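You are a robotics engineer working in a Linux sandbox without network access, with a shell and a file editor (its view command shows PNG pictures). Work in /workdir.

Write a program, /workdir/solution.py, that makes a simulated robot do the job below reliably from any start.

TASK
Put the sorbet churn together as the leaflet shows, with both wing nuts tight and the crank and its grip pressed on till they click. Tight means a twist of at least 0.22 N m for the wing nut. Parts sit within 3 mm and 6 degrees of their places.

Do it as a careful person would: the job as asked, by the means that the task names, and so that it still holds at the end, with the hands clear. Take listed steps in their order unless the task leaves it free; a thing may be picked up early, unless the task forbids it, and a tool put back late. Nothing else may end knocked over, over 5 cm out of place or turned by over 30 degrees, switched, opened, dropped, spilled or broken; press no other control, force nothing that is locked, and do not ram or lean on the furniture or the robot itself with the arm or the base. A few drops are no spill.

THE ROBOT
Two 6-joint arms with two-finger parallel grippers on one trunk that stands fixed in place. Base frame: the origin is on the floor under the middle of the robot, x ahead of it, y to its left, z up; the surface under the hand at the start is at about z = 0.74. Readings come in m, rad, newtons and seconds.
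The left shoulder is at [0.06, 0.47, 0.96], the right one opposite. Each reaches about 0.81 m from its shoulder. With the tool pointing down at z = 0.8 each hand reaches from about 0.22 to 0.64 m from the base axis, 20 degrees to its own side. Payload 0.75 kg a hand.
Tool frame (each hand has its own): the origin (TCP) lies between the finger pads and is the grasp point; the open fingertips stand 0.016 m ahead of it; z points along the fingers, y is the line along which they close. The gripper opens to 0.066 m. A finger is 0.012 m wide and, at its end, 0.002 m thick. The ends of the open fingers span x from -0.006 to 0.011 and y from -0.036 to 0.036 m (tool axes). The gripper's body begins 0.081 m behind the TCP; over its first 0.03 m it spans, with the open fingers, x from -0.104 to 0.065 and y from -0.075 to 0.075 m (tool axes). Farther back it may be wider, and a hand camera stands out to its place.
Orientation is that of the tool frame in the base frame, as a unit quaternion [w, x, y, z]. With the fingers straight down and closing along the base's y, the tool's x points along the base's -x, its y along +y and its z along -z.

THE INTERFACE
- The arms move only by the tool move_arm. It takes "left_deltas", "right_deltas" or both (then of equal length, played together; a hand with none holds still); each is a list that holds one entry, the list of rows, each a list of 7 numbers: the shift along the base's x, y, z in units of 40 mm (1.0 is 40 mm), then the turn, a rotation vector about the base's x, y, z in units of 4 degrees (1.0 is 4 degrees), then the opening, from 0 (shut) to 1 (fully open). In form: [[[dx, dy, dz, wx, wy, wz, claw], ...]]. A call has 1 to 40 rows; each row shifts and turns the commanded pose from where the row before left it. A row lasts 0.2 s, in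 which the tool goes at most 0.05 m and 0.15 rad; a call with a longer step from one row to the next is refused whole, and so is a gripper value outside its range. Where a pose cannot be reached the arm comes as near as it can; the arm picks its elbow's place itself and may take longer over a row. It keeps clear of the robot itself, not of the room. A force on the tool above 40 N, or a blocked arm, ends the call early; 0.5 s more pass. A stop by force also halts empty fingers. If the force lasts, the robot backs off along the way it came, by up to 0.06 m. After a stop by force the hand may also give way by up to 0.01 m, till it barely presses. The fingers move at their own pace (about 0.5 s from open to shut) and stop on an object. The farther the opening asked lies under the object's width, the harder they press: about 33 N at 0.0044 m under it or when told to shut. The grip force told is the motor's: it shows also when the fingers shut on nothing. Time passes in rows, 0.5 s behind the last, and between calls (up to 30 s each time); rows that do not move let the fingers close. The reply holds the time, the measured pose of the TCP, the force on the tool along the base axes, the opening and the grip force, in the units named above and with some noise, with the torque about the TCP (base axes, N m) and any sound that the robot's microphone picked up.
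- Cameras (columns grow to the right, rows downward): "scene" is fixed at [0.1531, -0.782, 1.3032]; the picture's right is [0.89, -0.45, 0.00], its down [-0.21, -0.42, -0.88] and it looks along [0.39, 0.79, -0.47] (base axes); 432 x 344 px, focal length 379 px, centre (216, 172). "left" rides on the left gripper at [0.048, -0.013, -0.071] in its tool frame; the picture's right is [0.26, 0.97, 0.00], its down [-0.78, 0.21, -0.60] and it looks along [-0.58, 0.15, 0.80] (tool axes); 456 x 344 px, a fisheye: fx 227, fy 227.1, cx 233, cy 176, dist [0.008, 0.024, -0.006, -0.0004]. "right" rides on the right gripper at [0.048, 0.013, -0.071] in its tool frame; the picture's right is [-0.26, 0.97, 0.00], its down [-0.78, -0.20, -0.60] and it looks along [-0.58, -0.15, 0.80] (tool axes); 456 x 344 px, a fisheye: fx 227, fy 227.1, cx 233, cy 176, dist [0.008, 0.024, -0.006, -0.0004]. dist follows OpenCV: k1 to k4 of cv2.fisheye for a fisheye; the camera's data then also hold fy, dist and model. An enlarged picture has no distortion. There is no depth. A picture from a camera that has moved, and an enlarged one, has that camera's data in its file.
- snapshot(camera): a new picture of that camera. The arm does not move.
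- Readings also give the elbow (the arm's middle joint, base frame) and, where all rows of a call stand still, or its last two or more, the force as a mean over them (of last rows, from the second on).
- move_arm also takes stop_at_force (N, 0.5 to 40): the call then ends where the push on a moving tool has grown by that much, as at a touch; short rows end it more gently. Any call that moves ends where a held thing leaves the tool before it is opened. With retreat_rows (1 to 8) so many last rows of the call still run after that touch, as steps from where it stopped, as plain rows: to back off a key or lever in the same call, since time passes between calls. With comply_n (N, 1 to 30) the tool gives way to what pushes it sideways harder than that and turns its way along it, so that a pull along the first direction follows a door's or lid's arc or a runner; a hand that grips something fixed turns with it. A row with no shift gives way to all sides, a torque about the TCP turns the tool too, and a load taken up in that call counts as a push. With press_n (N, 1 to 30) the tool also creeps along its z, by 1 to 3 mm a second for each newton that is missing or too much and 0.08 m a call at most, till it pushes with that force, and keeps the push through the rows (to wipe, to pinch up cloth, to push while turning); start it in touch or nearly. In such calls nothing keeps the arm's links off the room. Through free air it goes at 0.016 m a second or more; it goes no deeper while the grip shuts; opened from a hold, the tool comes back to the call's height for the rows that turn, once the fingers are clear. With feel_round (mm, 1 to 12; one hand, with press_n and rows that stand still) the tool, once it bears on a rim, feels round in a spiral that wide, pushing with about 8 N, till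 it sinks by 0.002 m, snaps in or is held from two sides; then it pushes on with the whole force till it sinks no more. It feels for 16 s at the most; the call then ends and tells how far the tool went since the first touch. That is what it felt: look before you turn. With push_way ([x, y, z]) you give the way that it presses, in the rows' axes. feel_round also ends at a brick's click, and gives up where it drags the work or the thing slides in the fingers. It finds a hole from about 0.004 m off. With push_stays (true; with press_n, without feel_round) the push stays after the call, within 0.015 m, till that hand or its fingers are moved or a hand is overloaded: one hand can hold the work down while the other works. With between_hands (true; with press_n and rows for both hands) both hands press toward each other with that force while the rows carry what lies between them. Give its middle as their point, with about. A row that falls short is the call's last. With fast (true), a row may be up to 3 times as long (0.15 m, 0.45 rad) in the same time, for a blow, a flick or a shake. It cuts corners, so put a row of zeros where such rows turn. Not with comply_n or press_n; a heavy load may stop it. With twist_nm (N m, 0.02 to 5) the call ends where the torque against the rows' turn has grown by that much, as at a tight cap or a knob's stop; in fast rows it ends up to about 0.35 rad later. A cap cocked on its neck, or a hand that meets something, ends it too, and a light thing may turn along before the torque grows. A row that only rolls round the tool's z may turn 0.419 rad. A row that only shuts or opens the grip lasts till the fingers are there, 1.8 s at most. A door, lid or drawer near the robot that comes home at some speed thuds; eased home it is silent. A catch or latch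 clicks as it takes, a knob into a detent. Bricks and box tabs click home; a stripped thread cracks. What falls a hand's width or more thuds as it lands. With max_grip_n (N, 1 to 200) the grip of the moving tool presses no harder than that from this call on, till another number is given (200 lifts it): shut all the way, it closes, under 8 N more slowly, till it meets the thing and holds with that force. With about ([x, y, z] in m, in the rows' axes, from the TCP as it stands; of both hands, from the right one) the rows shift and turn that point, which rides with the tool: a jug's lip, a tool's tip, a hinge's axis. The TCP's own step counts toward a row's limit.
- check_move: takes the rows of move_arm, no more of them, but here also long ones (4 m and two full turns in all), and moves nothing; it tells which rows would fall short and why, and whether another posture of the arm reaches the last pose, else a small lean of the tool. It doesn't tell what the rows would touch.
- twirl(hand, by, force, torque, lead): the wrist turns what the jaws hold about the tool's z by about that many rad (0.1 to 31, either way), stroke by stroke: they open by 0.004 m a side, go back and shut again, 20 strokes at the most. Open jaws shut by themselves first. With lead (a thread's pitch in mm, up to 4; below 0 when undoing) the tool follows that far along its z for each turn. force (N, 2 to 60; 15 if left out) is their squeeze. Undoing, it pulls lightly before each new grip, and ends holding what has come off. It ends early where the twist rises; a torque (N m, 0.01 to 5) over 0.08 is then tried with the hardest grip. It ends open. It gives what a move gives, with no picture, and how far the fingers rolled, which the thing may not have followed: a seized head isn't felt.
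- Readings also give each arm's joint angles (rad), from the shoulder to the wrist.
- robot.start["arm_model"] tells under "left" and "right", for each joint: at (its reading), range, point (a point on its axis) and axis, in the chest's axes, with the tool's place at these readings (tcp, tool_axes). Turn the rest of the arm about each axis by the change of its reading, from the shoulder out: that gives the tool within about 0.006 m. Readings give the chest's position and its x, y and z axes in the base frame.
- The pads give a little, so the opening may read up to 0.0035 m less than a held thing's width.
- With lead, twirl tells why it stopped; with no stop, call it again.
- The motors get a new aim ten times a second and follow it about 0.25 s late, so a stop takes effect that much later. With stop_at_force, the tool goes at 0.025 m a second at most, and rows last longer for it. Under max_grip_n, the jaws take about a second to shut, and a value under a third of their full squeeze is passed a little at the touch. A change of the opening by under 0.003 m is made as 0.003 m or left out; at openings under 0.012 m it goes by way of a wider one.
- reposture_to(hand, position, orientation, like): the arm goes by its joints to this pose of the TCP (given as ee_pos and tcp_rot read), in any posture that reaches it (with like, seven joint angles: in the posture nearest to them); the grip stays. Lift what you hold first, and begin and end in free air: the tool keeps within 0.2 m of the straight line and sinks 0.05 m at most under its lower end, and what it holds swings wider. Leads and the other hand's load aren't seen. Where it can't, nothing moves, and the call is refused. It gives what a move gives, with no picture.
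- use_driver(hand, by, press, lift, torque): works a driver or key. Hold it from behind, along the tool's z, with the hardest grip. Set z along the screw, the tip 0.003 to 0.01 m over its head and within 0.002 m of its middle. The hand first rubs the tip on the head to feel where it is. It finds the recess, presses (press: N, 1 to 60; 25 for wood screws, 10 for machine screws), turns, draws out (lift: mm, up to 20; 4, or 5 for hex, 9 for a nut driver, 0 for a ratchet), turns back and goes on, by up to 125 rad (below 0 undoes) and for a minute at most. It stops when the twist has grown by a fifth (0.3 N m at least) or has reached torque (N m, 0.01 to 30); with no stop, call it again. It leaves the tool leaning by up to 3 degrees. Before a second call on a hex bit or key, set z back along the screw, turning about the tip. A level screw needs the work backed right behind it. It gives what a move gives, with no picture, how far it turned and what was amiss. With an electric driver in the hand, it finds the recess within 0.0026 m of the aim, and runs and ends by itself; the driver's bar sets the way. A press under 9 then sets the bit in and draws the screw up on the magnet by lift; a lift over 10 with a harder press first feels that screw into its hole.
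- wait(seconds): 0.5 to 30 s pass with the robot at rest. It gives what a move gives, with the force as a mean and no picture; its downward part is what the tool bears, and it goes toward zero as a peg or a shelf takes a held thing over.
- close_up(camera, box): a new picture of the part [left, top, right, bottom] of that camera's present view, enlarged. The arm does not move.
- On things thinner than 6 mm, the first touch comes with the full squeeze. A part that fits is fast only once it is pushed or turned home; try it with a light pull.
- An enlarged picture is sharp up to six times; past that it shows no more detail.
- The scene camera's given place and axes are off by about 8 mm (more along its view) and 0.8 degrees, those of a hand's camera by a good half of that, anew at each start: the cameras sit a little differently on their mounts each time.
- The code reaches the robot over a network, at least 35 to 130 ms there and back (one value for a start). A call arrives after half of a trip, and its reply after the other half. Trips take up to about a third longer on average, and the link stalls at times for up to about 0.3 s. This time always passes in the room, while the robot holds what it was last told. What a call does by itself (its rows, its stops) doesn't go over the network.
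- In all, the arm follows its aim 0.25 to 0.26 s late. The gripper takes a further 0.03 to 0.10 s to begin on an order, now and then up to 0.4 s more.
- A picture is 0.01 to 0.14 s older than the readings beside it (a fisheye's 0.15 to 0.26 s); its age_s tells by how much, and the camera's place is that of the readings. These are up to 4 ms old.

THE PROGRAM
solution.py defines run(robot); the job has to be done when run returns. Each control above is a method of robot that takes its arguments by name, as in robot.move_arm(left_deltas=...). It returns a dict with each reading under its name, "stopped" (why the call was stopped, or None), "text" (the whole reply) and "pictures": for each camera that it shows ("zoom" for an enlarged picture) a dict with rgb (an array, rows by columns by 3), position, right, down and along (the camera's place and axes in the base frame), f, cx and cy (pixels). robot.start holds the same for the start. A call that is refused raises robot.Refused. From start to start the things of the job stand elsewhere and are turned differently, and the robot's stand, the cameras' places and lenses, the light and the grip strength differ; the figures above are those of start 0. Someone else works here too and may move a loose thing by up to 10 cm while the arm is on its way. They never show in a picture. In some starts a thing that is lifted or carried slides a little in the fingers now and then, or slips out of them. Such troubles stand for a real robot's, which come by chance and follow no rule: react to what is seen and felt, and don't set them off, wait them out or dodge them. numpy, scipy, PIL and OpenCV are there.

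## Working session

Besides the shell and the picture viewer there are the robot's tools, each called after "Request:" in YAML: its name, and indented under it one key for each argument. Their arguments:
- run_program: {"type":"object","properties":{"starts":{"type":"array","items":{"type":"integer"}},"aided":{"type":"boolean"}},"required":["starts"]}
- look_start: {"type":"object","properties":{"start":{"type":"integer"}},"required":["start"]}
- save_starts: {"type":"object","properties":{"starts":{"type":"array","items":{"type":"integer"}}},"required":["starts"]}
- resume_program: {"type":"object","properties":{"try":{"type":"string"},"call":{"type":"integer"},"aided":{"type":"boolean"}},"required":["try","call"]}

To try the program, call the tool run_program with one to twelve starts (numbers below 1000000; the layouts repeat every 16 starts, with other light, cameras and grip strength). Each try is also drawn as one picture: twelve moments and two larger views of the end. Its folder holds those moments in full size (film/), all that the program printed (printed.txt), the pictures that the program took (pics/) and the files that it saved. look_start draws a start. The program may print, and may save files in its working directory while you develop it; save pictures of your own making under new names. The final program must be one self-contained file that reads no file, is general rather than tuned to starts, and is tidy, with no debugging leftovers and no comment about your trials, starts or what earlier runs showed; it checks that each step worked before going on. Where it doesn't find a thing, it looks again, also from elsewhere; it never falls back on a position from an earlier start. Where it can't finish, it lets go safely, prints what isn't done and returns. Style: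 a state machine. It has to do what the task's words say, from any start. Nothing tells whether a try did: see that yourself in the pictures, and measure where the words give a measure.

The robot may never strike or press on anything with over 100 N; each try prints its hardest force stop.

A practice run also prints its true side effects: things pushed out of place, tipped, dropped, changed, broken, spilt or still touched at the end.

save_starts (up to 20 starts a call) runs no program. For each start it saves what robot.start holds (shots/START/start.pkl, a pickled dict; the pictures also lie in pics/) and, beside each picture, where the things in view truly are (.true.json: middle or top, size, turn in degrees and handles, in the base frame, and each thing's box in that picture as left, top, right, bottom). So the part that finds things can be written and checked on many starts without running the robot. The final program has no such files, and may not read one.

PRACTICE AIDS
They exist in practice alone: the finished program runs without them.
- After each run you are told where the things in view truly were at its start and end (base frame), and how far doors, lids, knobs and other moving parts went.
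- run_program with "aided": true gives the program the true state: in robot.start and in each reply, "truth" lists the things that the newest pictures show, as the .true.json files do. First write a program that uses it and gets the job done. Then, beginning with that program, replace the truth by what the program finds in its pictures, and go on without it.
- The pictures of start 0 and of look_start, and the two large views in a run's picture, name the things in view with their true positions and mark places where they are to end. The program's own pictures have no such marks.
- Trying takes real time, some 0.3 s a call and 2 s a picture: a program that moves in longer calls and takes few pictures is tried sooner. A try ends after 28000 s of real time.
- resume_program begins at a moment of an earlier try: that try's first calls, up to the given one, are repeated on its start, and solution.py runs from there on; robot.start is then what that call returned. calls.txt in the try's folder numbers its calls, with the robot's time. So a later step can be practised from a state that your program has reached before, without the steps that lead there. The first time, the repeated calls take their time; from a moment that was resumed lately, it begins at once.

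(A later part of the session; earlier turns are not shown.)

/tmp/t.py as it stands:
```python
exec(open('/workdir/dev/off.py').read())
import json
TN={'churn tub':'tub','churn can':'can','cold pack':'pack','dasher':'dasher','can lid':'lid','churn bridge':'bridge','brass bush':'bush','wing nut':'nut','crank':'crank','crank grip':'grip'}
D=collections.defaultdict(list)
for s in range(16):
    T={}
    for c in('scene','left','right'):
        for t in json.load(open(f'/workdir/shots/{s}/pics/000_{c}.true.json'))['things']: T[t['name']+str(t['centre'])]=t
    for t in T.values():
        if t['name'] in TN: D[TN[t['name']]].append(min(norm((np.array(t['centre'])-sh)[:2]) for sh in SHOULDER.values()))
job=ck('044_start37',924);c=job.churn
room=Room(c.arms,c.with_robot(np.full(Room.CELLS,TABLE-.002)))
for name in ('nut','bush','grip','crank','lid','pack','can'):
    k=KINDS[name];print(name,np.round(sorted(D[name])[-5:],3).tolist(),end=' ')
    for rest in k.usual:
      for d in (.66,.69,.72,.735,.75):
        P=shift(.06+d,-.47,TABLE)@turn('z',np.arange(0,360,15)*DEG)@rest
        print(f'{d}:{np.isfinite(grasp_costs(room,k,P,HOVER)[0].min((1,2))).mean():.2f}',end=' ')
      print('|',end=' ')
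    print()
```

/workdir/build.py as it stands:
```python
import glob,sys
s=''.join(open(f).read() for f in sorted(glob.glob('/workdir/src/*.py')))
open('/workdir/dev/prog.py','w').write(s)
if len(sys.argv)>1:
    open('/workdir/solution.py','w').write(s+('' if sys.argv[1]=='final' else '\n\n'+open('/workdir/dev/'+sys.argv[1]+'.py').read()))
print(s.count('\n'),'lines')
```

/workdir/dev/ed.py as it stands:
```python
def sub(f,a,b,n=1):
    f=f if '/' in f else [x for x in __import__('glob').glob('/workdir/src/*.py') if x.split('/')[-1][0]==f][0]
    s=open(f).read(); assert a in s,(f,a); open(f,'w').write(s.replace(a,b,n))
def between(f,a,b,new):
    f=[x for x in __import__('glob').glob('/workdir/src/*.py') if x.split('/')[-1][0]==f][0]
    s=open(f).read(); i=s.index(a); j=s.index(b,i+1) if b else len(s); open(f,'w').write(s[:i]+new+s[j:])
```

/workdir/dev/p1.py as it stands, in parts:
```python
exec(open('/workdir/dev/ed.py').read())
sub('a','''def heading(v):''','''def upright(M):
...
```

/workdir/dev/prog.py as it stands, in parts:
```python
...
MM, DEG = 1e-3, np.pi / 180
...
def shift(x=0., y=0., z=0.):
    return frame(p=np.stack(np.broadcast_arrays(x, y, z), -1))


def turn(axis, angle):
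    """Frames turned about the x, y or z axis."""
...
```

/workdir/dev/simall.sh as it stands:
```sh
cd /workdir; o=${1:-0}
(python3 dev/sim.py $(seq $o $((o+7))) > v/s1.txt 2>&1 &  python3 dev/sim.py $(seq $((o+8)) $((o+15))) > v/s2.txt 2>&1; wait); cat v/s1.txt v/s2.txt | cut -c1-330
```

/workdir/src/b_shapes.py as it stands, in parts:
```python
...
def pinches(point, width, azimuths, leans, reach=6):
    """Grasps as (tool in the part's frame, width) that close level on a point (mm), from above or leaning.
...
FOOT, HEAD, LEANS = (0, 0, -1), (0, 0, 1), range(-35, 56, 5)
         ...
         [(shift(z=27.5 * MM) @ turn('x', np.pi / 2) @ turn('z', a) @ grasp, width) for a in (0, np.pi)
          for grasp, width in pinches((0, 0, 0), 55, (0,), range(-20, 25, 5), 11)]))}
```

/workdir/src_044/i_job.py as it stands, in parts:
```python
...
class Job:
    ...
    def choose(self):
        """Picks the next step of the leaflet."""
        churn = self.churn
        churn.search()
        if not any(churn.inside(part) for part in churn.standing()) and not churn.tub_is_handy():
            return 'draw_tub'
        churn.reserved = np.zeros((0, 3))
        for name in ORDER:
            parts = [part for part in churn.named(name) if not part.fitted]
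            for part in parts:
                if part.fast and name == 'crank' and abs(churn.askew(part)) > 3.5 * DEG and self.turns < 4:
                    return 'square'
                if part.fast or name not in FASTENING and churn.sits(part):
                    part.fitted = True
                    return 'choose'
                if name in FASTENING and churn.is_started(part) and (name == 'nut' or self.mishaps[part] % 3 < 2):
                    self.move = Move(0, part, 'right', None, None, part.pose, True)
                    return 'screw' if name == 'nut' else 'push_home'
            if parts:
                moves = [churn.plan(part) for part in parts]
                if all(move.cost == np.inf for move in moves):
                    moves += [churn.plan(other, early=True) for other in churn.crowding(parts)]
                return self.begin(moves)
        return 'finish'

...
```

```bash
cd /workdir; cat > /tmp/e.py <<'E'
exec(open('/workdir/dev/ed.py').read())
sub('b','''          for grasp, width in pinches((0, 0, 0), 55, (0,), range(-20, 25, 5), 11)]))}''','''          for grasp, width in pinches((0, 0, 0), 55, (0,), range(-20, 25, 5), 11)],
         [(shift(z=20 * MM) @ turn('x', np.pi / 2) @ grasp, width)
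          for grasp, width in pinches((0, 0, 0), 23.5, (70, 110, 250, 290), LEANS[-7:], 9)]))}''')
E
python3 /tmp/e.py; python3 build.py; python3 /tmp/t.py | grep "^grip"; sh dev/simall.sh
```

```text
2388 lines
grip [0.475, 0.497, 0.554, 0.571, 0.646] 0.66:1.00 0.69:1.00 0.72:0.75 0.735:0.33 0.75:0.00 | 
0 27s caR0_0 liR15_15 paR0_0 paR20_20 drawl40e0.86 caR0>0 paR10>10 paR10>10 paL40>40 paR40>40 daL1>90 liR10>10 brL40>40 buR10>10 nuR0>0 nuR20_20 nuR0>0 crR0_0 crR45_45 crR10>10 grR26>60
1 26s caR0_0 liR35_35 paR0_0 paR20_20 paL0_0 drawl40e0.89 caR0>0 paR10>10 paR10>10 paR40>40 paL10_10 paR30>30 daL1>90 liR35>35 brL40>40 buR10>10 nuR0>0 nuR25_25 nuR0>0 crR10>10 grR4_4 grR46>40
2 34s caR0_0 paR0_0 paR10_10 paR10_10 drawl40e1.13 caR0>0 paR0>0 paR0>0 paR20>20 paL30>30 daL1>90 liR10>10 brL30>30 buR5>5 nuR0>0 nuR0_0 nuR0>0 crR30_60 crR0>0 grR11_11 grR41>45
3 29s caR0_0 paR0_0 drawr40e1.22 caR0>0 paR0>0 paR0>0 paR20>20 paL30>30 daL1>90 liR5>5 brL30>30 buR20>20 nuR0>0 nuR0>0 crR0_0 crR45_45 crR5>5 grR35_11 grR46>40
4 22s caR0_0 liR0_0 nuR0_0 paR20_20 drawl40e1.06 caR0>0 paR0>0 paR0>0 paR20>20 paL0_0 paR20>20 daL1>90 liR5>5 brL30>30 buR5>5 nuR0>0 nuR0>0 crR0>0 grR6_6 grR46>40
5 24s caR15_15 paR10_10 paL0_0 drawl40e0.84 caR15>15 paR10>10 paR10>10 paR30>30 paR40>40 daL1>90 liR35>35 brL40>40 buR10>10 nuR0>0 nuR50_50 nuR0>0 crR10>10 grR36>50
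6 14s caR0_0 liR5_5 paR0_0 paR0_0 drawr40e1.26 caR0>0 paR0>0 paR0>0 paR20>20 paR30>30 daL1>90 liR5>5 brL30>30 buR5>5 nuR0>0 nuR0>0 crR0>0 grR46>40
7 22s paR0_0 paR10_10 drawr40e1.20 caR0>0 paR0>0 paR0>0 paR20>20 paR20>20 daL1>90 liR5>5 brL30>30 buR5>5 nuR0>0 nuR0>0 crR45_45 crR0>0 grR41>45
8 12s caR0_0 paR0_0 paL0_0 drawr40e1.18 caR0>0 paR0>0 paR0>0 paR20>20 paL30>30 daL1>90 liR5>5 brL30>30 buR5>5 nuR0>0 nuR0>0 crR0>0 grR46>40
9 27s caR0_0 liR5_5 paR10_10 paL0_0 drawl36e0.78 caR0>0 paR0>0 paR0>0 paR20>20 paL30>30 daL1>90 liR5>5 brL25>25 buR5>5 nuR0>0 nuR0>0 crR0_0 crR45_45 crR0>0 grR41>45
10 16s caR0_0 paR0_0 paR10_10 drawr16e0.86 drawr40e1.21 caR0>0 paR0>0 paR0>0 paR20>20 paR20>20 daL1>90 liR20>20 brL30>30 buR5>5 nuR0>0 nuR25_25 nuR0>0 crR0>0 grR36>50
11 21s paR0_0 paR10_10 drawr40e1.17 caR0>0 paR0>0 paR0>0 paR20>20 paR20>20 daL1>90 liR10>10 brL30>30 buR10>10 nuR0>0 nuR0>0 crR0>0 grR16>70
12 34s caR0_0 liR0_0 paR0_0 nuR5_5 drawr40e1.11 caR0>0 paR0>0 paR0>0 paR20>20 paL0_0 paR20>20 daL1>90 liR5>5 brL30>30 buR5>5 nuR0>0 nuR0>0 crR0_0 crR45_45 crR0>0 grR41>45
13 33s caR0_0 paR0_0 paR20_20 paL0_0 liR40_40 drawl35e0.76 drawr40e1.63 caR0>0 paR0>0 paR0>0 paR30>30 paL0_0 paR20>20 daL1>90 liR5>5 brL30>30 buR15>15 nuR0>0 nuR0>0 crR15>15 grR51>35
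14 44s caR0_0 paR0_0 paR0_0 drawr40e1.22 caR0>0 paR0>0 paR0>0 paR20>20 paL0_0 paR20>20 daL1>90 liR5>5 brL30>30 buR5>5 nuR0>0 nuR0>0 crR0_0 crR45_45 crR0>0 grR20_20 grR46>40
15 32s caR0_0 drawr40e1.25 caR0>0 paR0>0 paR0>0 paR20>20 paL0_0 paR20>20 daL1>90 liR5>5 brL30>30 buR5>5 nuR0>0 nuR0>0 crR0_0 crR45_45 crR0>0 grR30_15 grR41>45
```

```bash
cd /workdir; python3 - <<'E'
import re,glob,numpy as np
for r in sorted(glob.glob('/workdir/runs/04[24]_*/log.txt')):
    L=[l for l in open(r) if 'CHECK grip' in l]
    if not L: continue
    t=re.findall(r"\('(\w+)', \[([^]]*)\], ([-\d.]+), (\d+)\)",L[-1])
    if len(t)<2: continue
    g=np.array(eval(t[0][1]));u=np.array(eval(t[1][1]));d=g-u
    print(r[14:25],round((np.degrees(np.arctan2(d[1],d[0]))-float(t[1][2]))%180-90,1),round(np.hypot(*d[:2])*1e3,1),g[2],t[0][3])
E
python3 build.py e2
```

```text
042_start17 2.6 72.8 0.981 1
042_start19 -2.1 75.0 0.981 1
042_start25 2.6 72.4 0.981 1
042_start26 -1.3 74.3 0.981 1
042_start27 4.1 74.8 0.981 1
042_start29 -0.3 73.7 0.981 1
042_start31 -0.1 74.5 0.981 1
044_start32 -3.1 73.2 0.981 1
044_start33 -1.7 74.3 0.981 1
044_start34 -0.8 71.8 0.981 1
044_start36 2.2 73.4 0.981 1
044_start38 -2.0 73.5 0.981 1
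044_start39 0.7 74.4 0.981 1
044_start40 0.4 72.2 0.981 1
044_start45 -2.9 74.5 0.981 1
2388 lines
```

```bash
cd /workdir; sed -i 's/abs(churn.askew(part)) > 3.5 \* DEG/abs(churn.askew(part)) > 3 * DEG/' src/i_job.py; python3 build.py e2; cp -r src src_045
```

```text
2388 lines
```

Request:
run_program:
  starts: [35,41,42,43,48,49,50,53,60,61,62,63]
  aided: true

```text
start 35: the program ran to its end; ended at 1579 s after 1155 calls; force stops 0; side effects: none; picture: runs/045_start35/film.png
truly, at the start (base frame, m): churn tub middle [0.568, -0.032, 0.839], turned -86.0 degrees; churn can middle [0.388, -0.216, 0.804], turned -6.0 degrees; cold pack middle [0.552, -0.325, 0.814], turned 178.0 degrees; cold pack middle [0.378, -0.097, 0.814], turned 71.0 degrees; cold pack middle [0.386, -0.326, 0.814], turned 16.0 degrees; cold pack middle [0.338, 0.14, 0.814], turned -104.0 degrees; dasher middle [0.564, 0.314, 0.747], turned -117.0 degrees; can lid middle [0.555, -0.235, 0.755], turned -86.0 degrees; churn bridge middle [0.531, 0.186, 0.749], turned -179.0 degrees; brass bush middle [0.68, -0.354, 0.751], turned 119.0 degrees; wing nut middle [0.365, -0.422, 0.751], turned -112.0 degrees; wing nut middle [0.466, -0.48, 0.751], turned 33.0 degrees; crank middle [0.584, -0.411, 0.751], turned -28.0 degrees; crank grip middle [0.704, -0.425, 0.754], turned -11.0 degrees
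truly, at the end (base frame, m): churn tub middle [0.376, -0.093, 0.839], turned -43.0 degrees; churn can middle [0.376, -0.092, 0.822], turned 0.0 degrees; cold pack middle [0.314, -0.095, 0.832], turned -89.0 degrees; cold pack middle [0.376, -0.157, 0.832], turned 0.0 degrees; cold pack middle [0.437, -0.091, 0.832], turned 92.0 degrees; cold pack middle [0.373, -0.029, 0.832], turned -178.0 degrees; dasher middle [0.375, -0.092, 0.861], turned -131.0 degrees; can lid middle [0.376, -0.092, 0.893], turned -54.0 degrees; churn bridge middle [0.376, -0.092, 0.921], turned 137.0 degrees; brass bush middle [0.375, -0.092, 0.925], turned -116.0 degrees; wing nut middle [0.294, -0.016, 0.935], turned -121.0 degrees; wing nut middle [0.457, -0.17, 0.935], turned -4.0 degrees; crank middle [0.35, -0.117, 0.962], turned -44.0 degrees; crank grip middle [0.324, -0.144, 0.981], turned -29.0 degrees
check: the pack is beside its place
check: the pack is beside its place
The churn is put together.

start 41: the program ran to its end; ended at 1637 s after 1293 calls; force stops 0; side effects: none; picture: runs/045_start41/film.png
truly, at the start (base frame, m): churn tub middle [0.5, 0.11, 0.839], turned -81.0 degrees; churn can middle [0.331, -0.111, 0.804], turned -128.0 degrees; cold pack middle [0.471, -0.233, 0.814], turned -173.0 degrees; cold pack middle [0.313, 0.01, 0.814], turned -31.0 degrees; cold pack middle [0.327, -0.257, 0.814], turned 12.0 degrees; cold pack middle [0.318, 0.134, 0.814], turned -9.0 degrees; dasher middle [0.467, 0.372, 0.747], turned -82.0 degrees; can lid middle [0.489, -0.123, 0.755], turned -85.0 degrees; churn bridge middle [0.284, 0.305, 0.749], turned 83.0 degrees; brass bush middle [0.535, -0.303, 0.751], turned -83.0 degrees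; wing nut middle [0.594, -0.394, 0.751], turned 52.0 degrees; wing nut middle [0.603, -0.332, 0.751], turned -84.0 degrees; crank middle [0.438, -0.338, 0.751], turned -80.0 degrees; crank grip middle [0.347, -0.352, 0.754], turned -172.0 degrees; folded blue t-shirt middle [0.431, -0.555, 0.771], turned -89.0 degrees; sorbet churn leaflet middle [0.777, -0.169, 0.873], turned -101.0 degrees
truly, at the end (base frame, m): churn tub middle [0.374, -0.091, 0.839], turned -38.0 degrees; churn can middle [0.375, -0.09, 0.822], turned -151.0 degrees; cold pack middle [0.365, -0.028, 0.832], turned -174.0 degrees; cold pack middle [0.313, -0.098, 0.832], turned -83.0 degrees; cold pack middle [0.381, -0.15, 0.832], turned 7.0 degrees; cold pack middle [0.436, -0.083, 0.832], turned 97.0 degrees; dasher middle [0.374, -0.091, 0.861], turned 142.0 degrees; can lid middle [0.374, -0.091, 0.893], turned -78.0 degrees; churn bridge middle [0.374, -0.092, 0.921], turned -38.0 degrees; brass bush middle [0.374, -0.092, 0.925], turned -139.0 degrees; wing nut middle [0.286, -0.022, 0.935], turned 36.0 degrees; wing nut middle [0.462, -0.16, 0.935], turned -161.0 degrees; crank middle [0.352, -0.12, 0.962], turned -38.0 degrees; crank grip middle [0.329, -0.149, 0.981], turned -116.0 degrees
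check: the pack is beside its place
check: the pack is beside its place
The churn is put together.

start 42: the program ran to its end; ended at 1591 s after 1177 calls; force stops 4, the hardest at 40 N; side effects: none; picture: runs/045_start42/film.png
truly, at the start (base frame, m): churn tub middle [0.576, -0.04, 0.839], turned -173.0 degrees; churn can middle [0.39, -0.22, 0.804], turned 0.0 degrees; cold pack middle [0.507, -0.236, 0.814], turned -83.0 degrees; cold pack middle [0.346, 0.001, 0.814], turned 43.0 degrees; cold pack middle [0.378, -0.314, 0.814], turned -3.0 degrees; cold pack middle [0.314, -0.205, 0.814], turned 90.0 degrees; dasher middle [0.511, 0.242, 0.747], turned -87.0 degrees; can lid middle [0.638, -0.26, 0.755], turned 144.0 degrees; churn bridge middle [0.46, 0.125, 0.749], turned -178.0 degrees; brass bush middle [0.472, -0.475, 0.751], turned -59.0 degrees; wing nut middle [0.687, -0.405, 0.751], turned -58.0 degrees; wing nut middle [0.359, -0.394, 0.751], turned -105.0 degrees; crank middle [0.557, -0.426, 0.758], turned -90.0 degrees; crank grip middle [0.433, -0.381, 0.754], turned 168.0 degrees
truly, at the end (base frame, m): churn tub middle [0.373, -0.1, 0.839], turned 140.0 degrees; churn can middle [0.373, -0.1, 0.822], turned 18.0 degrees; cold pack middle [0.311, -0.106, 0.832], turned -85.0 degrees; cold pack middle [0.368, -0.038, 0.832], turned -175.0 degrees; cold pack middle [0.38, -0.162, 0.832], turned 5.0 degrees; cold pack middle [0.437, -0.094, 0.832], turned 96.0 degrees; dasher middle [0.373, -0.101, 0.861], turned 137.0 degrees; can lid middle [0.373, -0.1, 0.893], turned 179.0 degrees; churn bridge middle [0.372, -0.1, 0.921], turned 140.0 degrees; brass bush middle [0.372, -0.101, 0.925], turned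 23.0 degrees; wing nut middle [0.459, -0.172, 0.935], turned 166.0 degrees; wing nut middle [0.287, -0.028, 0.935], turned -146.0 degrees; crank middle [0.349, -0.127, 0.962], turned -41.0 degrees; crank grip middle [0.324, -0.155, 0.981], turned -99.0 degrees
The churn is put together.

start 43: the program ran to its end; ended at 1519 s after 1094 calls; force stops 1, the hardest at 40 N; side effects: none; picture: runs/045_start43/film.png
truly, at the start (base frame, m): churn tub middle [0.551, -0.045, 0.839], turned -98.0 degrees; churn can middle [0.345, -0.278, 0.804], turned 94.0 degrees; cold pack middle [0.464, -0.306, 0.814], turned -179.0 degrees; cold pack middle [0.377, -0.157, 0.814], turned 88.0 degrees; cold pack middle [0.387, -0.375, 0.814], turned -3.0 degrees; cold pack middle [0.349, -0.025, 0.814], turned 80.0 degrees; dasher middle [0.564, 0.274, 0.747], turned -70.0 degrees; can lid middle [0.633, -0.339, 0.755], turned 79.0 degrees; churn bridge middle [0.439, 0.147, 0.749], turned 177.0 degrees; brass bush middle [0.651, -0.432, 0.751], turned 159.0 degrees; wing nut middle [0.626, -0.527, 0.751], turned -86.0 degrees; wing nut middle [0.47, -0.546, 0.751], turned 72.0 degrees; crank middle [0.479, -0.473, 0.758], turned -83.0 degrees; crank grip middle [0.385, -0.446, 0.753], turned -167.0 degrees
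truly, at the end (base frame, m): churn tub middle [0.372, -0.093, 0.839], turned -41.0 degrees; churn can middle [0.372, -0.092, 0.822], turned 112.0 degrees; cold pack middle [0.31, -0.097, 0.832], turned -86.0 degrees; cold pack middle [0.436, -0.087, 0.832], turned 96.0 degrees; cold pack middle [0.377, -0.153, 0.832], turned 5.0 degrees; cold pack middle [0.367, -0.029, 0.832], turned -176.0 degrees; dasher middle [0.372, -0.093, 0.861], turned 142.0 degrees; can lid middle [0.372, -0.093, 0.893], turned 113.0 degrees; churn bridge middle [0.372, -0.093, 0.921], turned 139.0 degrees; brass bush middle [0.372, -0.094, 0.925], turned -121.0 degrees; wing nut middle [0.457, -0.166, 0.935], turned 2.0 degrees; wing nut middle [0.287, -0.02, 0.935], turned 30.0 degrees; crank middle [0.349, -0.121, 0.962], turned -40.0 degrees; crank grip middle [0.325, -0.15, 0.981], turned -127.0 degrees
check: the pack is beside its place
insert: the dasher does not sit in the fingers as it should
The churn is put together.

start 48: the program ran to its end; ended at 1663 s after 1291 calls; force stops 4, the hardest at 40 N; side effects: none; picture: runs/045_start48/film.png
truly, at the start (base frame, m): churn tub middle [0.607, 0.059, 0.839], turned -90.0 degrees; churn can middle [0.417, -0.118, 0.804], turned -3.0 degrees; cold pack middle [0.686, -0.181, 0.814], turned 107.0 degrees; cold pack middle [0.411, 0.018, 0.814], turned -108.0 degrees; cold pack middle [0.439, -0.211, 0.814], turned 5.0 degrees; cold pack middle [0.42, 0.164, 0.814], turned -138.0 degrees; dasher middle [0.588, 0.401, 0.747], turned -90.0 degrees; can lid middle [0.563, -0.135, 0.755], turned -84.0 degrees; churn bridge middle [0.532, 0.281, 0.749], turned -178.0 degrees; brass bush middle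 [0.583, -0.392, 0.751], turned -132.0 degrees; wing nut middle [0.672, -0.357, 0.751], turned -75.0 degrees; wing nut middle [0.379, -0.322, 0.751], turned 75.0 degrees; crank middle [0.584, -0.261, 0.751], turned -126.0 degrees; crank grip middle [0.472, -0.304, 0.754], turned -129.0 degrees
truly, at the end (base frame, m): churn tub middle [0.429, -0.088, 0.839], turned -47.0 degrees; churn can middle [0.429, -0.088, 0.822], turned 57.0 degrees; cold pack middle [0.491, -0.09, 0.832], turned 88.0 degrees; cold pack middle [0.366, -0.086, 0.832], turned -93.0 degrees; cold pack middle [0.427, -0.149, 0.832], turned -1.0 degrees; cold pack middle [0.43, -0.027, 0.832], turned 178.0 degrees; dasher middle [0.429, -0.088, 0.861], turned 132.0 degrees; can lid middle [0.429, -0.088, 0.893], turned -33.0 degrees; churn bridge middle [0.429, -0.089, 0.921], turned 133.0 degrees; brass bush middle [0.428, -0.089, 0.925], turned -28.0 degrees; wing nut middle [0.352, -0.007, 0.935], turned -71.0 degrees; wing nut middle [0.506, -0.169, 0.935], turned 124.0 degrees; crank middle [0.403, -0.113, 0.962], turned -47.0 degrees; crank grip middle [0.375, -0.139, 0.981], turned -47.0 degrees
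pick: the pack has slipped out of the fingers
pick: the pack has slipped out of the fingers
pick: the bridge is not where it was
The churn is put together.

start 49: the program ran to its end; ended at 1611 s after 1240 calls; force stops 3, the hardest at 40 N; side effects: none; picture: runs/045_start49/film.png
truly, at the start (base frame, m): churn tub middle [0.615, 0.096, 0.839], turned -97.0 degrees; churn can middle [0.433, -0.121, 0.804], turned -3.0 degrees; cold pack middle [0.682, -0.253, 0.814], turned 9.0 degrees; cold pack middle [0.44, -0.005, 0.814], turned -134.0 degrees; cold pack middle [0.43, -0.22, 0.814], turned -15.0 degrees; cold pack middle [0.42, 0.134, 0.814], turned -41.0 degrees; dasher middle [0.595, 0.427, 0.747], turned -73.0 degrees; can lid middle [0.599, -0.126, 0.755], turned -145.0 degrees; churn bridge middle [0.511, 0.298, 0.749], turned -177.0 degrees; brass bush middle [0.459, -0.293, 0.751], turned -2.0 degrees; wing nut middle [0.693, -0.382, 0.751], turned -94.0 degrees; wing nut middle [0.389, -0.336, 0.751], turned -79.0 degrees; crank middle [0.544, -0.301, 0.758], turned -90.0 degrees; crank grip middle [0.608, -0.38, 0.753], turned -95.0 degrees; folded blue t-shirt middle [0.531, -0.555, 0.771], turned -89.0 degrees; folded blue t-shirt middle [0.53, -0.563, 0.75], turned -91.0 degrees
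truly, at the end (base frame, m): churn tub middle [0.428, -0.099, 0.839], turned -46.0 degrees; churn can middle [0.429, -0.099, 0.822], turned -49.0 degrees; cold pack middle [0.492, -0.099, 0.832], turned 89.0 degrees; cold pack middle [0.366, -0.097, 0.832], turned -92.0 degrees; cold pack middle [0.426, -0.162, 0.832], turned 0.0 degrees; cold pack middle [0.429, -0.034, 0.832], turned 179.0 degrees; dasher middle [0.428, -0.099, 0.861], turned 134.0 degrees; can lid middle [0.429, -0.099, 0.893], turned 171.0 degrees; churn bridge middle [0.428, -0.099, 0.921], turned 133.0 degrees; brass bush middle [0.428, -0.099, 0.925], turned -21.0 degrees; wing nut middle [0.351, -0.018, 0.935], turned 75.0 degrees; wing nut middle [0.506, -0.181, 0.935], turned -74.0 degrees; crank middle [0.403, -0.124, 0.962], turned -44.0 degrees; crank grip middle [0.376, -0.151, 0.981], turned -81.0 degrees
pick: the lid is not where it was
draw_tub: the left arm stopped: stopped in row 3 (left hand): the force on the tool passed its limit at 40 N (the readings are from after the stop); the commanded pose is now the measured one
check: the pack is beside its place
The churn is put together.

start 50: the program ran to its end; ended at 2185 s after 1640 calls; force stops 0; side effects: none; picture: runs/045_start50/film.png
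truly, at the start (base frame, m): churn tub middle [0.518, 0.066, 0.839], turned -89.0 degrees; churn can middle [0.293, -0.095, 0.804], turned -162.0 degrees; cold pack middle [0.462, -0.13, 0.814], turned 93.0 degrees; cold pack middle [0.297, 0.035, 0.814], turned -94.0 degrees; cold pack middle [0.299, -0.192, 0.814], turned -5.0 degrees; cold pack middle [0.325, 0.171, 0.814], turned 135.0 degrees; dasher middle [0.511, 0.399, 0.747], turned -78.0 degrees; can lid middle [0.563, -0.179, 0.755], turned -173.0 degrees; churn bridge middle [0.482, 0.287, 0.749], turned -177.0 degrees; brass bush middle [0.361, -0.305, 0.751], turned -2.0 degrees; wing nut middle [0.487, -0.384, 0.751], turned -166.0 degrees; wing nut middle [0.551, -0.277, 0.751], turned 4.0 degrees; crank middle [0.478, -0.333, 0.751], turned 179.0 degrees; crank grip middle [0.618, -0.351, 0.754], turned -83.0 degrees
truly, at the end (base frame, m): churn tub middle [0.377, -0.087, 0.839], turned -38.0 degrees; churn can middle [0.378, -0.087, 0.822], turned -115.0 degrees; cold pack middle [0.439, -0.079, 0.832], turned 96.0 degrees; cold pack middle [0.316, -0.091, 0.832], turned -84.0 degrees; cold pack middle [0.383, -0.148, 0.832], turned 11.0 degrees; cold pack middle [0.37, -0.023, 0.832], turned -173.0 degrees; dasher middle [0.377, -0.088, 0.861], turned -39.0 degrees; can lid middle [0.378, -0.088, 0.893], turned -164.0 degrees; churn bridge middle [0.377, -0.088, 0.921], turned 142.0 degrees; brass bush middle [0.377, -0.089, 0.925], turned -38.0 degrees; wing nut middle [0.289, -0.017, 0.935], turned -121.0 degrees; wing nut middle [0.465, -0.156, 0.935], turned -53.0 degrees; crank middle [0.355, -0.116, 0.962], turned -39.0 degrees; crank grip middle [0.331, -0.146, 0.98], turned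 14.0 degrees
insert: the can has slipped out of the fingers
pick: the pack is not where it was
check: the pack is beside its place
check: the pack is beside its place
check: the pack is beside its place
check: the pack is beside its place
check: the pack is beside its place
check: the pack is beside its place
check: the pack is beside its place
pick: the lid has slipped out of the fingers
click: the grip has missed its seat
click: the grip has missed its seat
The churn is put together.

start 53: the program ran to its end; ended at 1658 s after 1207 calls; force stops 3, the hardest at 40 N; side effects: none; picture: runs/045_start53/film.png
truly, at the start (base frame, m): churn tub middle [0.613, 0.04, 0.839], turned -70.0 degrees; churn can middle [0.41, -0.144, 0.804], turned 168.0 degrees; cold pack middle [0.57, -0.29, 0.814], turned 180.0 degrees; cold pack middle [0.394, -0.026, 0.814], turned -89.0 degrees; cold pack middle [0.43, -0.27, 0.814], turned 0.0 degrees; cold pack middle [0.442, 0.118, 0.814], turned -92.0 degrees; dasher middle [0.614, 0.376, 0.747], turned -107.0 degrees; can lid middle [0.688, -0.192, 0.755], turned -59.0 degrees; churn bridge middle [0.526, 0.233, 0.749], turned 179.0 degrees; brass bush middle [0.582, -0.436, 0.751], turned -101.0 degrees; wing nut middle [0.771, -0.319, 0.751], turned -172.0 degrees; wing nut middle [0.503, -0.437, 0.751], turned -111.0 degrees; crank middle [0.569, -0.358, 0.758], turned -96.0 degrees; crank grip middle [0.395, -0.379, 0.753], turned 169.0 degrees
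truly, at the end (base frame, m): churn tub middle [0.428, -0.092, 0.839], turned -45.0 degrees; churn can middle [0.429, -0.092, 0.822], turned 119.0 degrees; cold pack middle [0.428, -0.027, 0.832], turned -179.0 degrees; cold pack middle [0.367, -0.092, 0.832], turned -89.0 degrees; cold pack middle [0.427, -0.155, 0.832], turned 2.0 degrees; cold pack middle [0.489, -0.093, 0.832], turned 90.0 degrees; dasher middle [0.428, -0.092, 0.861], turned -44.0 degrees; can lid middle [0.428, -0.092, 0.893], turned -14.0 degrees; churn bridge middle [0.428, -0.093, 0.921], turned 136.0 degrees; brass bush middle [0.428, -0.093, 0.925], turned 11.0 degrees; wing nut middle [0.508, -0.171, 0.935], turned 83.0 degrees; wing nut middle [0.348, -0.014, 0.935], turned -54.0 degrees; crank middle [0.403, -0.118, 0.962], turned -45.0 degrees; crank grip middle [0.376, -0.144, 0.981], turned 99.0 degrees
check: the pack is beside its place
The churn is put together.

start 60: the program ran to its end; ended at 1627 s after 1194 calls; force stops 2, the hardest at 40 N; side effects: none; picture: runs/045_start60/film.png
truly, at the start (base frame, m): churn tub middle [0.448, 0.064, 0.839], turned -89.0 degrees; churn can middle [0.283, -0.183, 0.804], turned -13.0 degrees; cold pack middle [0.439, -0.291, 0.814], turned 174.0 degrees; cold pack middle [0.277, -0.005, 0.814], turned 167.0 degrees; cold pack middle [0.279, -0.272, 0.814], turned -1.0 degrees; cold pack middle [0.26, 0.145, 0.814], turned -121.0 degrees; dasher middle [0.439, 0.348, 0.747], turned -78.0 degrees; can lid middle [0.463, -0.149, 0.755], turned -17.0 degrees; churn bridge middle [0.38, 0.248, 0.749], turned 179.0 degrees; brass bush middle [0.329, -0.365, 0.751], turned 50.0 degrees; wing nut middle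 [0.543, -0.325, 0.751], turned -56.0 degrees; wing nut middle [0.25, -0.087, 0.751], turned -166.0 degrees; crank middle [0.424, -0.409, 0.751], turned -24.0 degrees; crank grip middle [0.534, -0.447, 0.753], turned -45.0 degrees
truly, at the end (base frame, m): churn tub middle [0.372, -0.1, 0.839], turned -44.0 degrees; churn can middle [0.373, -0.1, 0.822], turned -29.0 degrees; cold pack middle [0.371, -0.038, 0.832], turned -179.0 degrees; cold pack middle [0.309, -0.102, 0.832], turned -89.0 degrees; cold pack middle [0.373, -0.161, 0.832], turned 1.0 degrees; cold pack middle [0.434, -0.099, 0.832], turned 90.0 degrees; dasher middle [0.372, -0.1, 0.861], turned -43.0 degrees; can lid middle [0.372, -0.1, 0.893], turned -16.0 degrees; churn bridge middle [0.372, -0.101, 0.921], turned -44.0 degrees; brass bush middle [0.371, -0.101, 0.925], turned 109.0 degrees; wing nut middle [0.453, -0.178, 0.935], turned -177.0 degrees; crank middle [0.347, -0.126, 0.962], turned -43.0 degrees; crank grip middle [0.321, -0.154, 0.981], turned 107.0 degrees; folded blue t-shirt middle [0.372, -0.61, 0.771], turned -92.0 degrees; folded blue t-shirt middle [0.378, -0.617, 0.75], turned -92.0 degrees
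The churn is put together.

start 61: the program ran to its end; ended at 1660 s after 1231 calls; force stops 0; side effects: none; picture: runs/045_start61/film.png
truly, at the start (base frame, m): churn tub middle [0.539, 0.152, 0.839], turned -84.0 degrees; churn can middle [0.379, -0.062, 0.804], turned 18.0 degrees; cold pack middle [0.617, -0.202, 0.814], turned 172.0 degrees; cold pack middle [0.354, 0.069, 0.814], turned 100.0 degrees; cold pack middle [0.378, -0.16, 0.814], turned 2.0 degrees; cold pack middle [0.374, 0.231, 0.814], turned 84.0 degrees; dasher middle [0.537, 0.477, 0.747], turned -113.0 degrees; can lid middle [0.618, -0.097, 0.755], turned 72.0 degrees; churn bridge middle [0.515, 0.346, 0.749], turned 179.0 degrees; brass bush middle [0.42, -0.239, 0.751], turned 167.0 degrees; wing nut middle [0.375, -0.308, 0.751], turned 99.0 degrees; wing nut middle [0.468, -0.334, 0.751], turned 179.0 degrees; crank middle [0.505, -0.263, 0.758], turned -84.0 degrees; crank grip middle [0.347, -0.245, 0.754], turned -152.0 degrees
truly, at the end (base frame, m): churn tub middle [0.37, -0.069, 0.839], turned -49.0 degrees; churn can middle [0.37, -0.068, 0.822], turned -13.0 degrees; cold pack middle [0.43, -0.073, 0.832], turned 87.0 degrees; cold pack middle [0.308, -0.064, 0.832], turned -94.0 degrees; cold pack middle [0.364, -0.13, 0.832], turned -5.0 degrees; cold pack middle [0.373, -0.009, 0.832], turned 176.0 degrees; dasher middle [0.37, -0.069, 0.861], turned -140.0 degrees; can lid middle [0.37, -0.069, 0.893], turned 53.0 degrees; churn bridge middle [0.371, -0.069, 0.921], turned 131.0 degrees; brass bush middle [0.371, -0.069, 0.925], turned 167.0 degrees; wing nut middle [0.296, 0.016, 0.935], turned 133.0 degrees; wing nut middle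 [0.443, -0.153, 0.935], turned -164.0 degrees; crank middle [0.345, -0.093, 0.962], turned -48.0 degrees; crank grip middle [0.317, -0.118, 0.981], turned -142.0 degrees
check: the pack is beside its place
check: the pack is beside its place
pick: the dasher is not where it was
The churn is put together.

start 62: the program ran to its end; ended at 1562 s after 1177 calls; force stops 1, the hardest at 40 N; side effects: none; picture: runs/045_start62/film.png
truly, at the start (base frame, m): churn tub middle [0.465, 0.032, 0.839], turned -99.0 degrees; churn can middle [0.272, -0.176, 0.804], turned 6.0 degrees; cold pack middle [0.408, -0.2, 0.814], turned -121.0 degrees; cold pack middle [0.266, -0.07, 0.814], turned -19.0 degrees; cold pack middle [0.28, -0.27, 0.814], turned 0.0 degrees; cold pack middle [0.267, 0.111, 0.814], turned 46.0 degrees; dasher middle [0.428, 0.373, 0.747], turned -63.0 degrees; can lid middle [0.531, -0.263, 0.755], turned 7.0 degrees; churn bridge middle [0.329, 0.244, 0.749], turned 180.0 degrees; brass bush middle [0.289, -0.4, 0.751], turned -90.0 degrees; wing nut middle [0.312, -0.343, 0.751], turned -7.0 degrees; wing nut middle [0.401, -0.444, 0.751], turned 105.0 degrees; crank middle [0.495, -0.411, 0.751], turned 15.0 degrees; crank grip middle [0.221, -0.349, 0.753], turned -178.0 degrees
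truly, at the end (base frame, m): churn tub middle [0.374, -0.094, 0.839], turned -41.0 degrees; churn can middle [0.375, -0.094, 0.822], turned -4.0 degrees; cold pack middle [0.312, -0.096, 0.832], turned -86.0 degrees; cold pack middle [0.435, -0.09, 0.832], turned 94.0 degrees; cold pack middle [0.38, -0.156, 0.832], turned 4.0 degrees; cold pack middle [0.371, -0.032, 0.832], turned -177.0 degrees; dasher middle [0.375, -0.094, 0.861], turned -38.0 degrees; can lid middle [0.375, -0.094, 0.893], turned 27.0 degrees; churn bridge middle [0.374, -0.093, 0.921], turned -41.0 degrees; brass bush middle [0.374, -0.094, 0.925], turned -135.0 degrees; wing nut middle [0.29, -0.021, 0.935], turned 30.0 degrees; wing nut middle [0.459, -0.168, 0.935], turned -173.0 degrees; crank middle [0.352, -0.122, 0.962], turned -39.0 degrees; crank grip middle [0.329, -0.151, 0.981], turned -62.0 degrees; folded blue t-shirt middle [0.369, -0.604, 0.771], turned -97.0 degrees; folded blue t-shirt middle [0.373, -0.638, 0.75], turned -96.0 degrees
check: the pack is beside its place
check: the grip is beside its place
The churn is put together.

start 63: the program ran to its end; ended at 1680 s after 1316 calls; force stops 0; side effects: none; picture: runs/045_start63/film.png
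truly, at the start (base frame, m): churn tub middle [0.464, -0.052, 0.839], turned 2.0 degrees; churn can middle [0.287, -0.224, 0.804], turned -5.0 degrees; cold pack middle [0.403, -0.321, 0.814], turned 169.0 degrees; cold pack middle [0.232, -0.079, 0.814], turned -75.0 degrees; cold pack middle [0.272, -0.329, 0.814], turned -15.0 degrees; cold pack middle [0.228, 0.1, 0.814], turned -100.0 degrees; dasher middle [0.374, 0.243, 0.747], turned -99.0 degrees; can lid middle [0.526, -0.311, 0.755], turned -92.0 degrees; churn bridge middle [0.427, 0.1, 0.749], turned -1.0 degrees; brass bush middle [0.555, -0.491, 0.751], turned -95.0 degrees; wing nut middle [0.346, -0.471, 0.751], turned 132.0 degrees; wing nut middle [0.271, -0.485, 0.751], turned 108.0 degrees; crank middle [0.469, -0.446, 0.751], turned 55.0 degrees; crank grip middle [0.227, -0.414, 0.753], turned -140.0 degrees; folded blue t-shirt middle [0.381, -0.655, 0.771], turned -89.0 degrees
truly, at the end (base frame, m): churn tub middle [0.378, -0.095, 0.839], turned -34.0 degrees; churn can middle [0.378, -0.094, 0.822], turned 8.0 degrees; cold pack middle [0.365, -0.033, 0.832], turned -169.0 degrees; cold pack middle [0.317, -0.106, 0.832], turned -78.0 degrees; cold pack middle [0.391, -0.155, 0.832], turned 12.0 degrees; cold pack middle [0.44, -0.082, 0.832], turned 101.0 degrees; dasher middle [0.379, -0.094, 0.861], turned 147.0 degrees; can lid middle [0.379, -0.094, 0.893], turned -52.0 degrees; churn bridge middle [0.379, -0.094, 0.921], turned -34.0 degrees; brass bush middle [0.378, -0.095, 0.925], turned -69.0 degrees; wing nut middle [0.285, -0.033, 0.935], turned -136.0 degrees; wing nut middle [0.471, -0.157, 0.935], turned -110.0 degrees; crank middle [0.361, -0.126, 0.962], turned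 -29.0 degrees; crank grip middle [0.343, -0.159, 0.981], turned 177.0 degrees; folded blue t-shirt middle [0.381, -0.655, 0.771], turned -89.0 degrees; folded blue t-shirt middle [0.38, -0.663, 0.75], turned -91.0 degrees
draw_tub: the tub has slipped out of the fingers
check: the pack is beside its place
check: the pack is beside its place
check: the pack is beside its place
pick: the pack has slipped out of the fingers
check: the grip is beside its place
The churn is put together.
```

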